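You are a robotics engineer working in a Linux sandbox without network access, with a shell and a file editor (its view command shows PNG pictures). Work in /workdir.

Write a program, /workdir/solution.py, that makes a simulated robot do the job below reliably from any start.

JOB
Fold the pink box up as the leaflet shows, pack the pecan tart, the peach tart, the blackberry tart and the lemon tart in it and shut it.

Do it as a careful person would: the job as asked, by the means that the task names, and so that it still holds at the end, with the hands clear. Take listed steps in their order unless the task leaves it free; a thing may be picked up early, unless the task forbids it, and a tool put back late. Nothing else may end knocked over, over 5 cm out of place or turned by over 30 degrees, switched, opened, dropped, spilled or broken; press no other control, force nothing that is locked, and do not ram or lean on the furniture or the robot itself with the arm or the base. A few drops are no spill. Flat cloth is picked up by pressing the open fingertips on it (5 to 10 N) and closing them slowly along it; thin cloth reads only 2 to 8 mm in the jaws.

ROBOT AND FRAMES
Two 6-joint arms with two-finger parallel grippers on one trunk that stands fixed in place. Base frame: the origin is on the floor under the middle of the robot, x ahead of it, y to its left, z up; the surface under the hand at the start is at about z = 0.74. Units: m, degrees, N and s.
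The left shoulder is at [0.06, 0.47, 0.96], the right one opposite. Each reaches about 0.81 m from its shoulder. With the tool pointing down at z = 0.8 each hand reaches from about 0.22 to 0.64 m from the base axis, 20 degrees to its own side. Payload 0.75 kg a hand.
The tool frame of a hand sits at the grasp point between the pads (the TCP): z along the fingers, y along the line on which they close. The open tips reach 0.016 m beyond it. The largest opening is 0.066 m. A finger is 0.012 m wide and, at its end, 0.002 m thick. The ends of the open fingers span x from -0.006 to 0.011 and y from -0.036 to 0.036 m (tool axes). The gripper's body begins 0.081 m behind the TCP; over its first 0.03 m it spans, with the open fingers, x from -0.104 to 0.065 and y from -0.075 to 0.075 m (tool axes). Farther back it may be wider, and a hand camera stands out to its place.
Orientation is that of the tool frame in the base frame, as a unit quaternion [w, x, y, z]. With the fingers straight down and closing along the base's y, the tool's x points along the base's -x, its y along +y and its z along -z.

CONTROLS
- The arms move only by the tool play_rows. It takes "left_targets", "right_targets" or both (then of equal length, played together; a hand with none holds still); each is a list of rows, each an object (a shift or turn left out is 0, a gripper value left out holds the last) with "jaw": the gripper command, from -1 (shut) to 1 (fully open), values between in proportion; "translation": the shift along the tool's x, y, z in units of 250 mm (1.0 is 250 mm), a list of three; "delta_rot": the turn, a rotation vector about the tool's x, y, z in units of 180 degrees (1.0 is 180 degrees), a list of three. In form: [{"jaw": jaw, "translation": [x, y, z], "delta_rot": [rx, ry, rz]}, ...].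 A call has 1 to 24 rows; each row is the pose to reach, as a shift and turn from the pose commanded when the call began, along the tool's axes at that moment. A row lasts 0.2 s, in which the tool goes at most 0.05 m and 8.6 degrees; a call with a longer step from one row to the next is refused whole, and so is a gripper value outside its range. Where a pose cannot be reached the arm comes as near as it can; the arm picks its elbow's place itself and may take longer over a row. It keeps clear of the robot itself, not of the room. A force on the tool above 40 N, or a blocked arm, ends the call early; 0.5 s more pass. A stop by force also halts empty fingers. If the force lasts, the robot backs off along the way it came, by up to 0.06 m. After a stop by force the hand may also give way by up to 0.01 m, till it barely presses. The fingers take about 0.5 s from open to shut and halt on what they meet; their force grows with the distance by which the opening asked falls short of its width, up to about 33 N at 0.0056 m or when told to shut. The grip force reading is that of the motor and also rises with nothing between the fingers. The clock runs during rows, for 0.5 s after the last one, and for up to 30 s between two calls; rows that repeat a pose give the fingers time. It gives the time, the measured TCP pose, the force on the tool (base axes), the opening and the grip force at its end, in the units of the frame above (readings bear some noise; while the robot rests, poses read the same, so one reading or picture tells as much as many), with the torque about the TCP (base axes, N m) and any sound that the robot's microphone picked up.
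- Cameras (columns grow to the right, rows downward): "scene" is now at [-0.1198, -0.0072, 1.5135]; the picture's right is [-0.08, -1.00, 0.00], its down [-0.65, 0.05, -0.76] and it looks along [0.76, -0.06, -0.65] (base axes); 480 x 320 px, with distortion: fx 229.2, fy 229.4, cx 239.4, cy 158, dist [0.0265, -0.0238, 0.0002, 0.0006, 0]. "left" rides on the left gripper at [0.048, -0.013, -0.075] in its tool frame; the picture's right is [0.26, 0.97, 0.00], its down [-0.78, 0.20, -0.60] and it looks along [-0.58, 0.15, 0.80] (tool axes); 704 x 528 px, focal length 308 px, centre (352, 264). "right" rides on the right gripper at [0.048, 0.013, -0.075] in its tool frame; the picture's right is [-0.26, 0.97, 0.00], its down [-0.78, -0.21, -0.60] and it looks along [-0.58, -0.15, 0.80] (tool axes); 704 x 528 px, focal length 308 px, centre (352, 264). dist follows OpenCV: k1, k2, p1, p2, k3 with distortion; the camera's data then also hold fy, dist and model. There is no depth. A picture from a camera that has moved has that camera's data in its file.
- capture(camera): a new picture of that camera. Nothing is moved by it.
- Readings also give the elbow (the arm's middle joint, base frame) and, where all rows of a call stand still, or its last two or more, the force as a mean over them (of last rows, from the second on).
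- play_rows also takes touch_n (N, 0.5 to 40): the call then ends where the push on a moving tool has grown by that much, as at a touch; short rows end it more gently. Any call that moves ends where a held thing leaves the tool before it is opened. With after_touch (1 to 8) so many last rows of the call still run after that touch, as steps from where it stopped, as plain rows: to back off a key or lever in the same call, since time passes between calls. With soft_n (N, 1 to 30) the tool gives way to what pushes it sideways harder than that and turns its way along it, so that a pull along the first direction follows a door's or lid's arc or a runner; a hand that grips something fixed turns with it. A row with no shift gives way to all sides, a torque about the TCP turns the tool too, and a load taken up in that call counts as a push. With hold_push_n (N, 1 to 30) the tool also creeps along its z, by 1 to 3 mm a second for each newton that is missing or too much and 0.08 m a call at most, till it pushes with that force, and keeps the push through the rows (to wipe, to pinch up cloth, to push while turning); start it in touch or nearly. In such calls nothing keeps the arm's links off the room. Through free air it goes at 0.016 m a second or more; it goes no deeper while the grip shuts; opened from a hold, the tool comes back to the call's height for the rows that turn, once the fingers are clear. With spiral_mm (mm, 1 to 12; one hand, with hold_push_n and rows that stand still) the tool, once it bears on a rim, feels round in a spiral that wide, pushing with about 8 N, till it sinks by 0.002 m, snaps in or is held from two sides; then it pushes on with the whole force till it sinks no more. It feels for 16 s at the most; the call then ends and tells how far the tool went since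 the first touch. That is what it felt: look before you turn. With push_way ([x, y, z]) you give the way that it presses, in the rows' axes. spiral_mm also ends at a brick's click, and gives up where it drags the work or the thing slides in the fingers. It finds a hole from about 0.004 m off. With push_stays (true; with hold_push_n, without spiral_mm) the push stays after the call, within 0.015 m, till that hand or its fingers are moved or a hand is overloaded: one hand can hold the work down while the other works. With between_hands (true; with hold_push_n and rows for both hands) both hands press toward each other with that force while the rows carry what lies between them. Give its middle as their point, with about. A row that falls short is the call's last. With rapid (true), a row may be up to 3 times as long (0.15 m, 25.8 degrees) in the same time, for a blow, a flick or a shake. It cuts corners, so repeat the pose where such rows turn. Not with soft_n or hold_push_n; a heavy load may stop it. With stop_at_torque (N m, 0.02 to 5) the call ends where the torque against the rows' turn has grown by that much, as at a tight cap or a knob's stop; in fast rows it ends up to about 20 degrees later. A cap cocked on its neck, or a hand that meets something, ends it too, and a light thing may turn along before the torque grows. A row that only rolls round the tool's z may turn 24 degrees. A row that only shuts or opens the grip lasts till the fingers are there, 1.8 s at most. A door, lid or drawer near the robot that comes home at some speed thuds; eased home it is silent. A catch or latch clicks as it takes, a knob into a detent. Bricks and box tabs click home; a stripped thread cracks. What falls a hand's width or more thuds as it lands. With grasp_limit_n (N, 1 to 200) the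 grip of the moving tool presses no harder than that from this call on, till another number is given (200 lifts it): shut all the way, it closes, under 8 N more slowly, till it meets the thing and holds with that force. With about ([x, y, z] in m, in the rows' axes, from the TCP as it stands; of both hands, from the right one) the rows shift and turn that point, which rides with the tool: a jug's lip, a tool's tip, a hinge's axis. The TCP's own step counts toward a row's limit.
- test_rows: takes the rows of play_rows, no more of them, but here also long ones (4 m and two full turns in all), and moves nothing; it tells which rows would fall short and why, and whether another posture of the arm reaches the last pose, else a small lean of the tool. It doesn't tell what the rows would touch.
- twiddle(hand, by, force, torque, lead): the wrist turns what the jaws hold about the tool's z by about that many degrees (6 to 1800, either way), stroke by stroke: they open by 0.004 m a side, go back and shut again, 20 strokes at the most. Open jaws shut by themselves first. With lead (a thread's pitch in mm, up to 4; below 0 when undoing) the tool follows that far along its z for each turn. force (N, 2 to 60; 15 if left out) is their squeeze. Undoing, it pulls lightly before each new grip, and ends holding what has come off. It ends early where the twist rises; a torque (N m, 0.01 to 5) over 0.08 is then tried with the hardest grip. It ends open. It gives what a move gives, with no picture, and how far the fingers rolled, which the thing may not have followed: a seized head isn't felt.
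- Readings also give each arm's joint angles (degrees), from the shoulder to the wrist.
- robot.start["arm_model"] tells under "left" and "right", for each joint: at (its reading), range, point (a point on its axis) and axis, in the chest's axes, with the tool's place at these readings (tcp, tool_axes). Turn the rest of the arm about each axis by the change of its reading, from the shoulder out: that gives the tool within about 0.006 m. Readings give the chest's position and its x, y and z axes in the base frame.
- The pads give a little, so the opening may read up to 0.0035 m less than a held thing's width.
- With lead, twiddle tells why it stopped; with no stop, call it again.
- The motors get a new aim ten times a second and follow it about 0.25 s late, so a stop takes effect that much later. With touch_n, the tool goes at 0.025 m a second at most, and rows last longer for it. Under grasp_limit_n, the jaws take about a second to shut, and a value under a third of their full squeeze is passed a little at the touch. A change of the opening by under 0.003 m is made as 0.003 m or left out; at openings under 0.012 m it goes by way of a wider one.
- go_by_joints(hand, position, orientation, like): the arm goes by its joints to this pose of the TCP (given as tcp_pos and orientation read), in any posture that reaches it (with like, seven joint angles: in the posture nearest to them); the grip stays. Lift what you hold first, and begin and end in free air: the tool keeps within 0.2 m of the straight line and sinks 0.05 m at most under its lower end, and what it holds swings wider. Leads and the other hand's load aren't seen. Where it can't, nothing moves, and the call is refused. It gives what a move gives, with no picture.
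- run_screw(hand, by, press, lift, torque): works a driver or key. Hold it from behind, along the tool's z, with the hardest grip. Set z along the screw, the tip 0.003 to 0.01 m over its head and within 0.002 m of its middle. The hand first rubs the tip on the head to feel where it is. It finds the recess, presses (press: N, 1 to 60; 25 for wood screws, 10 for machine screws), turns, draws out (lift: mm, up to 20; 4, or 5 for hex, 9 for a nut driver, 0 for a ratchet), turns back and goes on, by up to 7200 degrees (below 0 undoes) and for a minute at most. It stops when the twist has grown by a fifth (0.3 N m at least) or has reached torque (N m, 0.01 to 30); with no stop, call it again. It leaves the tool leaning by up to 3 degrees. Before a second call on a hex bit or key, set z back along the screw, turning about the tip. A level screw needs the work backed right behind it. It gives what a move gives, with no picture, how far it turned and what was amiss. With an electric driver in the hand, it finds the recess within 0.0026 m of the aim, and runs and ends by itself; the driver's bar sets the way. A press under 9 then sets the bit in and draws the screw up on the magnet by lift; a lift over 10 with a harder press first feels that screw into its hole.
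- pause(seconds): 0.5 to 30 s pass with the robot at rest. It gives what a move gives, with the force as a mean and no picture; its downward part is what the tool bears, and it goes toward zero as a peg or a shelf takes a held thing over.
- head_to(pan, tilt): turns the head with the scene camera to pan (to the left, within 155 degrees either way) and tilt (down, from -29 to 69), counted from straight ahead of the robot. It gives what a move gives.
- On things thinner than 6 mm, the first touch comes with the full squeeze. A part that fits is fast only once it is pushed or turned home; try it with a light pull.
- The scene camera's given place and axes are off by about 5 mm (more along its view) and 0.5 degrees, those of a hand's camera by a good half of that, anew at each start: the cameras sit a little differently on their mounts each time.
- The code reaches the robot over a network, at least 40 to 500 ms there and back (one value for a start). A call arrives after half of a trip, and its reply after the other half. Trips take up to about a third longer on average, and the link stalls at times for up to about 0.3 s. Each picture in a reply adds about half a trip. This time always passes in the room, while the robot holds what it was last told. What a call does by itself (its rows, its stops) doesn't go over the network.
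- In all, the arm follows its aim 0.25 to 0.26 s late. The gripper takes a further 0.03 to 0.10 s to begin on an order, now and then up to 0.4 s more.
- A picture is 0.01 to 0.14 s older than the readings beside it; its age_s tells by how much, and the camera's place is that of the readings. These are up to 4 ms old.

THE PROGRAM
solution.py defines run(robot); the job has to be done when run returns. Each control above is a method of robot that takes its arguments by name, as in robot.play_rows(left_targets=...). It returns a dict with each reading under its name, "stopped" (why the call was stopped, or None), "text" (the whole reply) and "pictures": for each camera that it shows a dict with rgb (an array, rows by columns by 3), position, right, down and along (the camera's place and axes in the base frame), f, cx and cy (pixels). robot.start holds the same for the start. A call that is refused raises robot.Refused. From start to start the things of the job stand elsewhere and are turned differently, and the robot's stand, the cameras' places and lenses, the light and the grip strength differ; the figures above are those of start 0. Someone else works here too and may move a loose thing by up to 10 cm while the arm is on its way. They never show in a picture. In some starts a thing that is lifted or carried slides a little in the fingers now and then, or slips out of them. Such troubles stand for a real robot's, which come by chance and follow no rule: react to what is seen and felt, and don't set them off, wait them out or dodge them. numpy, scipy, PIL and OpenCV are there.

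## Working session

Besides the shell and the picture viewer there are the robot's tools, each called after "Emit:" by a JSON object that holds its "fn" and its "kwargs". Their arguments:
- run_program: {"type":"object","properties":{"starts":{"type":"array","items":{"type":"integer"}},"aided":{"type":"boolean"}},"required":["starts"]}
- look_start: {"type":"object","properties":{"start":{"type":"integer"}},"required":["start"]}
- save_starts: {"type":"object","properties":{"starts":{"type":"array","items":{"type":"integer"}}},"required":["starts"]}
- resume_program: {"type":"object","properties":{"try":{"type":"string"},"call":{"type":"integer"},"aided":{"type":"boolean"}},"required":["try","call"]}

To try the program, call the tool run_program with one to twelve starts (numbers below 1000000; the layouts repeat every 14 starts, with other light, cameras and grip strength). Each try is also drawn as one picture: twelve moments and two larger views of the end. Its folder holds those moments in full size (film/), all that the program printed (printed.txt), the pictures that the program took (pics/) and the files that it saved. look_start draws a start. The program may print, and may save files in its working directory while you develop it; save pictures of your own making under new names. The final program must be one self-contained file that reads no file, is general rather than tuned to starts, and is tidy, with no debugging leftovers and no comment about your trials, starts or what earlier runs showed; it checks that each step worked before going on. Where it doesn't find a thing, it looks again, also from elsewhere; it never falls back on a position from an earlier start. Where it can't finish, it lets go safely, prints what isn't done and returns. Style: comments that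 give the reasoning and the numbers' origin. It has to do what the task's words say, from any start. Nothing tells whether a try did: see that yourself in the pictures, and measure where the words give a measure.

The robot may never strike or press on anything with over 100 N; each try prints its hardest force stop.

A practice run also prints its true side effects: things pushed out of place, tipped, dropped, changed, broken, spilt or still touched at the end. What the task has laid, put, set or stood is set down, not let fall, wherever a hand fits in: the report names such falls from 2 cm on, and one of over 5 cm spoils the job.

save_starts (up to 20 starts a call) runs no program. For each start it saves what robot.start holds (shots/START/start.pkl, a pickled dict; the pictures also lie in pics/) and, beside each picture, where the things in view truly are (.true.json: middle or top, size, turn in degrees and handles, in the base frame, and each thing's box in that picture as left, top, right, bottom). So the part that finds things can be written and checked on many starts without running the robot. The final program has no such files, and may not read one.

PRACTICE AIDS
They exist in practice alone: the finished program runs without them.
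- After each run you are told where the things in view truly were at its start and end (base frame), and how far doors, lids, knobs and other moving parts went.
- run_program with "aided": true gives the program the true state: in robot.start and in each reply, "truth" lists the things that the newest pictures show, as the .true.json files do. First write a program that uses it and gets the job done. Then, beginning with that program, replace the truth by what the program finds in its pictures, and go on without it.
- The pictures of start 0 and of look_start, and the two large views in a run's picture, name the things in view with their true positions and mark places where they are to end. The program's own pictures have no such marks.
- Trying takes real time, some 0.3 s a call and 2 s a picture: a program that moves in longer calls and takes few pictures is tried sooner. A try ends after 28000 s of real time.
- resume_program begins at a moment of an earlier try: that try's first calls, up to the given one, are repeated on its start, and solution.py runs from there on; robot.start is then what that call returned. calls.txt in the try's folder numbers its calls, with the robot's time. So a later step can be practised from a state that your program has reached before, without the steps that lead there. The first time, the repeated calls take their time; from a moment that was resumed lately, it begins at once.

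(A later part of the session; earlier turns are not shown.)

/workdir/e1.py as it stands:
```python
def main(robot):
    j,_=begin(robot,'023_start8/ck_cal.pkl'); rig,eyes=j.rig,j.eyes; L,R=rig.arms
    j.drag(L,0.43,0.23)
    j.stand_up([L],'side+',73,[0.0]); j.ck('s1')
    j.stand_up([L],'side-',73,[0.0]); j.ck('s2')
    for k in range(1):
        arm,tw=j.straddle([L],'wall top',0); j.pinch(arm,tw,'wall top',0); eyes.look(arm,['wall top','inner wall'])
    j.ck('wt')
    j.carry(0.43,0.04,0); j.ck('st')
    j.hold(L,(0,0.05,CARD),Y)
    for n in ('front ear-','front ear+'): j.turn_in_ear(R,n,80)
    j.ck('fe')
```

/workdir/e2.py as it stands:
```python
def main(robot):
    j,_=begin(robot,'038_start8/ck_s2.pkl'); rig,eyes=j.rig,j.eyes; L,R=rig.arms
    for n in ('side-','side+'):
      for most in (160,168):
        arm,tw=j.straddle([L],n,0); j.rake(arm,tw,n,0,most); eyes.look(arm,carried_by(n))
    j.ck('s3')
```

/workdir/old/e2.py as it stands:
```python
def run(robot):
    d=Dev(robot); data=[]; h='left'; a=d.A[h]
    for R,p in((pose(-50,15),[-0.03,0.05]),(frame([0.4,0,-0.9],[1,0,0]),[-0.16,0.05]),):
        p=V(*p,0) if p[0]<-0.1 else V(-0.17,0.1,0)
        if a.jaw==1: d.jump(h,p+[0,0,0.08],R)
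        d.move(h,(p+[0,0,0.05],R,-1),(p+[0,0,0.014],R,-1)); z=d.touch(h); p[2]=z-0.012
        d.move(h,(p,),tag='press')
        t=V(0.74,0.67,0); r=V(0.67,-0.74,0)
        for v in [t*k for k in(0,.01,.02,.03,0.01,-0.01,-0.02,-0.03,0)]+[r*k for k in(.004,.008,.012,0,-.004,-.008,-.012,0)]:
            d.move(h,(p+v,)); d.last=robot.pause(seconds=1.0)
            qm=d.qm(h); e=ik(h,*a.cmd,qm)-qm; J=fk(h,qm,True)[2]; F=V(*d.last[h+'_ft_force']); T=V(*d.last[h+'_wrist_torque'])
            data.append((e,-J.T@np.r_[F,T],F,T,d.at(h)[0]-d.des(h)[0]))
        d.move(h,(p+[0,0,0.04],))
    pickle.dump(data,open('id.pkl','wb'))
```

```bash
cd /workdir && ls && wc -l p*.py dev2.py dbgv.py e1.py e2.py
```

```text
L.py
__pycache__
cal.pkl
dbg
dbgv.py
dev1.py
dev2.py
e1.py
e2.py
kin0.py
klib.py
lib0.py
mk.sh
mont.py
off.py
old
p1_core.py
p3_box.py
p4_vis.py
p4b_scene.py
p5_eyes.py
p6_steps.py
pics
rect.py
runs
shots
solution.py
start0
t1.py
t2.py
t3.py
t4.py
t5.py
t6.py
t7.py
t8.py
vis0.py
  385 p1_core.py
   96 p3_box.py
  307 p4_vis.py
  114 p4b_scene.py
  158 p5_eyes.py
  358 p6_steps.py
   62 dev2.py
   21 dbgv.py
   12 e1.py
    6 e2.py
 1519 total
```

```bash
cd /workdir && cat p1_core.py
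```

```text
import copy
import re
from contextlib import suppress
from itertools import product

import cv2
import numpy as np
from scipy.ndimage import map_coordinates
from scipy.optimize import least_squares
from scipy.spatial.transform import Rotation

MM = 0.001
TABLE = 0.74
X, Y, Z = np.eye(3)


class Trouble(Exception):
    """A step did not come off; the caller looks again and retries or gives up."""


class Stopped(Trouble):
    """The robot ended a move early: too much force, or the held thing left the fingers."""


# ---------------------------------------------------------------- geometry

def vec(*values):
    return np.array(values, float)


def unit(v):
    return v / np.linalg.norm(v)


def sin(degrees):
    return np.sin(np.radians(degrees))


def cos(degrees):
    return np.cos(np.radians(degrees))


def rot(rotvec):
    return cv2.Rodrigues(np.array(rotvec, float))[0]


def turn(axis, degrees):
    return rot(axis * np.radians(degrees))


def rotvec(R):
    return Rotation.from_matrix(R).as_rotvec()


def wrap(degrees):
    return (degrees + 180) % 360 - 180


def hand_axes(fingers, closing):
    """Tool orientation from the way the fingers point and the line on which they close."""
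    z = unit(fingers)
    y = unit(closing - z * (closing @ z))
    return np.stack([np.cross(y, z), y, z], 1)


# ---------------------------------------------------------------- the arm

# Link lengths are those of robot.start["arm_model"].
UPPER_ARM = vec(0.06, 0, 0.3)
FOREARM = 0.3
WRIST_TO_TCP = 0.1997
JOINTS = [0, 1, 3, 4, 5, 6]                    # the third of the seven readings is a dummy
Q_LOW = np.radians([-175, -104, 2, -175, -105, -175])
Q_HIGH = np.radians([175, 70, 178, 175, 126, 175])
# The joints are springs with dry friction, measured by coming to postures from both sides:
# each stops short of its command by BAND (rad, more under load) and hangs by SAG per N m of
# the links' weight. STIFFNESS (N m/rad) turns a wanted push into an overshoot of the command.
BAND = np.radians([0.16, 0.2, 0.38, 0.16, 0.19, 0.15])
BAND_PER_LOAD = np.radians([0, 0.082, 0, 0, 0, 0])
SAG = np.radians([0, 0.145, 0.135, 0.5, 0.3, 0])
STIFFNESS = vec(66, 280, 280, 20, 60, 20)
OPENING = 0.066
TIP = vec(0.0034, 0, 0.0167)                   # midway between the fingertips, from the TCP
TIP_HALF = 0.005                               # half the width of a fingertip


def hand_points(width):
    """Corner points of the hand, from the tip: fingers first, then rail, cameras and wrist."""
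    half = width / 2
    fingers = [(x * (TIP_HALF + 0.3 * h), y * (half + t), -h)
               for h in (0, 0.02, 0.045, 0.07) for t in (0.07 * h, 0.002 + 0.36 * h)
               for x in (-1, 1) for y in (-1, 1)]
    blocks = [((-28, 22), 75, (-98, -132)), ((-107, -63), 22, (-112, -172)),
              ((42, 62), 24, (-87, -107)), ((-35, 35), 40, (-150, -240))]
    body = [(x * MM, y * MM, z * MM) for xs, side, zs in blocks for x in xs
            for y in np.linspace(-side, side, 2 + side // 25) for z in zs]
    return np.array(fingers), np.array(body)


HAND_BODY = hand_points(OPENING)[1]


def _about_y(a):
    return np.array([[np.cos(a), 0, np.sin(a)], [0, 1, 0], [-np.sin(a), 0, np.cos(a)]])


def _about_z(a):
    return np.array([[np.cos(a), -np.sin(a), 0], [np.sin(a), np.cos(a), 0], [0, 0, 1]])


class Arm:
    """Kinematics of one arm and what it was last told. Poses are those of the fingertips."""

    def __init__(self, name):
        self.name = name
        self.sign = -1.0 if name == "left" else 1.0
        self.shoulder = vec(0.06, -0.47 * self.sign, 0.96)
        self.zero = np.zeros(6)                # true joint angles less their readings
        self.trim = np.zeros(6)                # what settling has added to the command
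        self.way = np.zeros(6)                 # -1 or 1: the way each joint last went
        self.q = None                          # true joint angles aimed at
        self.sent = None                       # TCP pose last commanded
        self.width = OPENING
        self.push = np.zeros(3)

    def chain(self, q):
        """Tip position, orientation, and each joint's axis and a point on it."""
        waist = _about_z(self.sign * q[0])
        upper = waist @ _about_y(q[1])
        fore = upper @ _about_y(q[2])
        rolled = fore @ _about_z(self.sign * q[3])
        R = rolled @ _about_y(q[4]) @ _about_z(self.sign * q[5])
        elbow = self.shoulder + upper @ UPPER_ARM
        wrist = elbow + fore[:, 2] * FOREARM
        axes = [self.sign * Z, waist[:, 1], waist[:, 1], self.sign * fore[:, 2], rolled[:, 1],
                self.sign * R[:, 2]]
        points = [self.shoulder, self.shoulder, elbow, wrist, wrist, wrist]
        return wrist + R @ (TIP + WRIST_TO_TCP * Z), R, np.array(axes), np.array(points)

    def fk(self, q):
        return self.chain(q)[:2]

    def place_wrist(self, wrist):
        """The first three joint angles, elbow up; None when out of reach."""
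        w = wrist - self.shoulder
        upper = np.linalg.norm(UPPER_ARM)
        c = (w @ w - upper ** 2 - FOREARM ** 2) / (2 * upper * FOREARM)
        if c > 0.9999:
            return None
        bend, crook = np.arccos(c), np.arctan2(UPPER_ARM[0], UPPER_ARM[2])
        pitch = (np.arctan2(np.hypot(w[0], w[1]), w[2]) - crook
                 - np.arctan2(FOREARM * np.sin(bend), upper + FOREARM * np.cos(bend)))
        return vec(self.sign * np.arctan2(w[1], w[0]), pitch, bend + crook)

    def ik(self, p, R):
        """Joint angles with the wrist bent downward; None when out of reach."""
        q = self.place_wrist(p - R @ (TIP + WRIST_TO_TCP * Z))
        if q is None:
            return None
        M = (_about_z(self.sign * q[0]) @ _about_y(q[1] + q[2])).T @ R
        return np.r_[q, self.sign * np.arctan2(M[1, 2], M[0, 2]), np.arccos(np.clip(M[2, 2], -1, 1)),
                     self.sign * np.arctan2(M[2, 1], -M[2, 0])]

    def pose(self):
        return self.fk(self.q)

    def command(self, q, push):
        """The TCP pose to ask for so that the arm comes to rest at q, pushing with push."""
        self.way = np.clip(self.way + (q - self.q) / np.radians(0.1), -1, 1)
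        self.q, self.push = q, push
        p, R, axes, points = self.chain(q)
        links = ((0.8, points[1:3].mean(0), 2), (0.75, points[2:4].mean(0), 3), (0.9, points[3] + 0.09 * R[:, 2], 6))
        load = sum(-9.81 * mass * np.cross(axes, centre - points)[:, 2] * (np.arange(6) < joints)
                   for mass, centre, joints in links)
        lead = (self.way * (BAND + BAND_PER_LOAD * abs(load)) - SAG * load + self.trim
                + np.cross(axes, p - points) @ push / STIFFNESS)
        p, R = self.fk(q - self.zero + lead)
        return p - R @ TIP, R

    def outline(self, q):
        """Points that stand for the hand and the forearm in checks of clearance."""
        p, R, _, points = self.chain(q)
        return np.vstack([p + HAND_BODY @ R.T, p, p - 0.05 * R[:, 2], np.linspace(points[2], points[3], 5)])


class Way:
    """A waypoint: tip position, orientation, jaw opening and push; None keeps the last value."""

    def __init__(self, p=None, R=None, width=None, push=None):
        self.p, self.R, self.width, self.push = p, R, width, push


class Rig:
    """Moves the arms. All poses are true ones in the base frame."""

    def __init__(self, robot):
        self.robot = robot
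        self.reply = robot.start
        self.left, self.right = self.arms = Arm("left"), Arm("right")
        self.far_limit = lambda points: 0.66 - points[:, 0]
        for arm in self.arms:
            self.resync(arm)

    def other(self, arm):
        return self.right if arm is self.left else self.left

    def read_tcp(self, arm):
        w, x, y, z = self.reply[arm.name + "_orientation"]
        return np.array(self.reply[arm.name + "_tcp_pos"]), Rotation.from_quat([x, y, z, w]).as_matrix()

    def read_joints(self, arm):
        """From the pose, which is given more finely than the joint angles are."""
        p, R = self.read_tcp(arm)
        q = arm.ik(p + R @ TIP, R)
        return np.radians(self.reply[arm.name + "_joint angles"])[JOINTS] if q is None else q

    def where(self, arm):
        return arm.fk(self.read_joints(arm) + arm.zero)

    def gap(self, arm):
        return self.reply[arm.name + "_width"]

    def resync(self, arm):
        """After a stop the robot takes the measured pose as the commanded one."""
        arm.q = self.read_joints(arm) + arm.zero
        arm.sent = self.read_tcp(arm)
        arm.push = np.zeros(3)

    def anchor(self, arm):
        """Rows are relative, so fix the commanded pose by an absolute move where the arm stands."""
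        p, R = arm.command(arm.q, np.zeros(3))
        x, y, z, w = Rotation.from_matrix(R).as_quat()
        like = np.insert(np.degrees(arm.q - arm.zero), 2, 0)
        self.reply = self.robot.go_by_joints(hand=arm.name, position=list(p), orientation=[w, x, y, z],
                                             like=list(like))
        arm.sent = p, R

    # -- planning

    def margin(self, arm, poses, other=None):
        """The least room that the poses leave, in degrees at the joints and in mm round the hand."""
        worst, last = np.inf, None
        for p, R in poses:
            q = arm.ik(p, R)
            if q is None or (last is not None and abs(q - last)[[3, 5]].max() > 2.5):
                return -np.inf
            last = q
            read = q - arm.zero
            points = arm.outline(q)
            # The robot's own plate ends at x = 0.18 and its top is at z = 0.83.
            plate = np.maximum(points[:, 0] - 0.19, points[:, 2] - 0.86)
            room = min(plate.min(), self.far_limit(points).min(), points[:len(HAND_BODY), 2].min() - TABLE)
            if other is not None:
                room = min(room, np.linalg.norm(points[:, None] - other[None], axis=2).min() - 0.035)
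            # A shoulder degree is worth about three of the others; a wrist under 15 degrees is near singular.
            worst = min(worst, room / MM, np.degrees(min((read - Q_LOW).min(), 3 * (Q_HIGH - read)[1],
                                                         (Q_HIGH - read).min(), read[4] - 0.2, read[2] - 0.45)))
        return worst

    def choose(self, options, other=None, enough=12):
        """Of (cost, arm, poses, result) options the cheapest with room enough, else the roomiest."""
        best, best_score = None, -np.inf
        for cost, arm, poses, result in sorted(options, key=lambda option: option[0]):
            if enough - cost <= best_score:
                break
            room = self.margin(arm, poses, other)
            if room > 0 and min(room, enough) - cost > best_score:
                best, best_score = result, min(room, enough) - cost
        if best is None:
            raise Trouble("no way to reach the work")
        return best

    # -- moving

    def steps(self, arm, ways, step, turn_step):
        """The waypoints cut into rows of (joint angles, opening, push)."""
        p0, R0 = arm.pose()
        width0, push0, rows = arm.width, arm.push, []
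        for way in ways:
            p, R, width, push = (old if new is None else new for old, new in
                                 zip((p0, R0, width0, push0), (way.p, way.R, way.width, way.push)))
            spin = rotvec(R0.T @ R)
            count = 1 + int(max(np.linalg.norm(p - p0) / step, np.degrees(np.linalg.norm(spin)) / turn_step,
                                np.linalg.norm(push - push0) / 6) - 1e-6)
            for f in np.arange(1, count + 1) / count:
                q = arm.ik(p0 + f * (p - p0), R0 @ rot(f * spin))
                if q is None:
                    raise Trouble("a move leads out of reach")
                rows.append((q, width0 + f * (width - width0) if width * width0 else width,
                             push0 + f * (push - push0)))
            p0, R0, width0, push0 = p, R, width, push
        return rows

    @staticmethod
    def split(tracks):
        """Cuts rows that would step farther than a row may (0.05 m, 8.6 degrees)."""
        last = {arm: arm.sent for arm in tracks}
        result = {arm: [] for arm in tracks}
        for row in zip(*tracks.values()):
            moves = [(arm, p - last[arm][0], rotvec(last[arm][1].T @ R), width)
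                     for arm, (p, R, width) in zip(tracks, row)]
            count = 1 + int(max(max(np.linalg.norm(shift) / 0.047, np.linalg.norm(spin) / 0.143)
                                for _, shift, spin, _ in moves))
            for arm, shift, spin, width in moves:
                p0, R0 = last[arm]
                result[arm] += [(p0 + f * shift, R0 @ rot(f * spin), width)
                                for f in np.arange(1, count + 1) / count]
                last[arm] = result[arm][-1][:2]
        return result

    def play(self, plans, carrying=False, **options):
        """Plays rows of (joint angles, opening, push) for one arm or both."""
        count = max(len(rows) for rows in plans.values())
        tracks = {}
        for arm, rows in plans.items():
            tracks[arm] = [(*arm.command(q, push), width)
                           for q, width, push in rows + rows[-1:] * (count - len(rows))]
            arm.width = rows[-1][1]
        while all(tracks.values()):
            tracks, targets = self.split(tracks), {}
            for arm, track in tracks.items():
                p0, R0 = arm.sent
                targets[arm.name + "_targets"] = [
                    {"translation": list(R0.T @ (p - p0) / 0.25), "delta_rot": list(rotvec(R0.T @ R) / np.pi),
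                     "jaw": float(2 * width / OPENING - 1)} for p, R, width in track[:24]]
                arm.sent = track[:24][-1][:2]
            self.reply = self.robot.play_rows(**targets, **options)
            done, reason = 24, self.reply["stopped"]
            if reason:
                # While folding, the robot takes card that slides off a pad for a load that was lost.
                row = re.search(r"row (\d+).*left the tool", reason)
                if carrying or not row:
                    for arm in plans:
                        self.resync(arm)
                    raise Stopped("the arm was stopped: %s" % reason)
                done = max(int(row.group(1)) - 1, 1)
                for arm in plans:
                    arm.sent = self.read_tcp(arm)
            tracks = {arm: track[done:] for arm, track in tracks.items()}

    def move(self, arm, *ways, step=0.02, turn_step=5, **options):
        self.play({arm: self.steps(arm, ways, step, turn_step)}, **options)

    def travel(self, arm, p, R, width=None, height=0.075):
        """To a pose in free air, with the wrist on a line and no part of the hand under height."""
        goal = arm.ik(p, R)
        if goal is None:
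            raise Trouble("a pose is out of reach")
        ends = [arm.chain(q)[3][3] for q in (arm.q, goal)]
        lowest = [arm.outline(q)[:, 2].min() for q in (arm.q, goal)]
        path = []
        for f in np.linspace(0, 1, 121):
            wrist = ends[0] + f * (ends[1] - ends[0])
            hand = arm.q[3:] + f * (goal[3:] - arm.q[3:])
            q = np.r_[arm.place_wrist(wrist), hand]
            floor = min(TABLE + height, lowest[0] + f, lowest[1] + 1 - f)
            raised = arm.place_wrist(wrist + max(0, floor - arm.outline(q)[:, 2].min()) * Z)
            path.append(q if raised is None else np.r_[raised, hand])
        poses = [arm.fk(q) for q in path]
        length = np.r_[0, np.cumsum([max(np.linalg.norm(b[0] - a[0]) / 0.03,
                                         np.linalg.norm(rotvec(a[1].T @ b[1])) / 0.095, 1e-6)
                                     for a, b in zip(poses, poses[1:])])]
        marks = np.linspace(0, length[-1], int(length[-1]) + 2)[1:]
        path = np.array(path)
        width = arm.width if width is None else width
        arm.trim = np.zeros(6)
        self.play({arm: [(vec(*(np.interp(m, length, column) for column in path.T)), width, np.zeros(3))
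                         for m in marks]})

    def settle(self, arm, tolerance=0.0015):
        """Works off what friction has left of the last move."""
        for _ in range(2):
            if np.linalg.norm(self.where(arm)[0] - arm.pose()[0]) < tolerance:
                return
            miss = np.clip(arm.q - arm.zero - self.read_joints(arm), -0.01, 0.01)
            off = abs(miss) > np.radians(0.08)
            arm.trim = arm.trim + 0.7 * miss * off
            arm.way = np.where(off, np.sign(miss), arm.way)
            self.move(arm, Way(), Way())

    def park(self, arm):
        """High over its own side of the table, out of the other arm's and the scene camera's way."""
        p = vec(0.33, -0.44 * arm.sign, 0.98)
        if np.linalg.norm(arm.pose()[0] - p) > 0.01:
            self.travel(arm, p, hand_axes(-Z, Y), OPENING, height=0.12)
```

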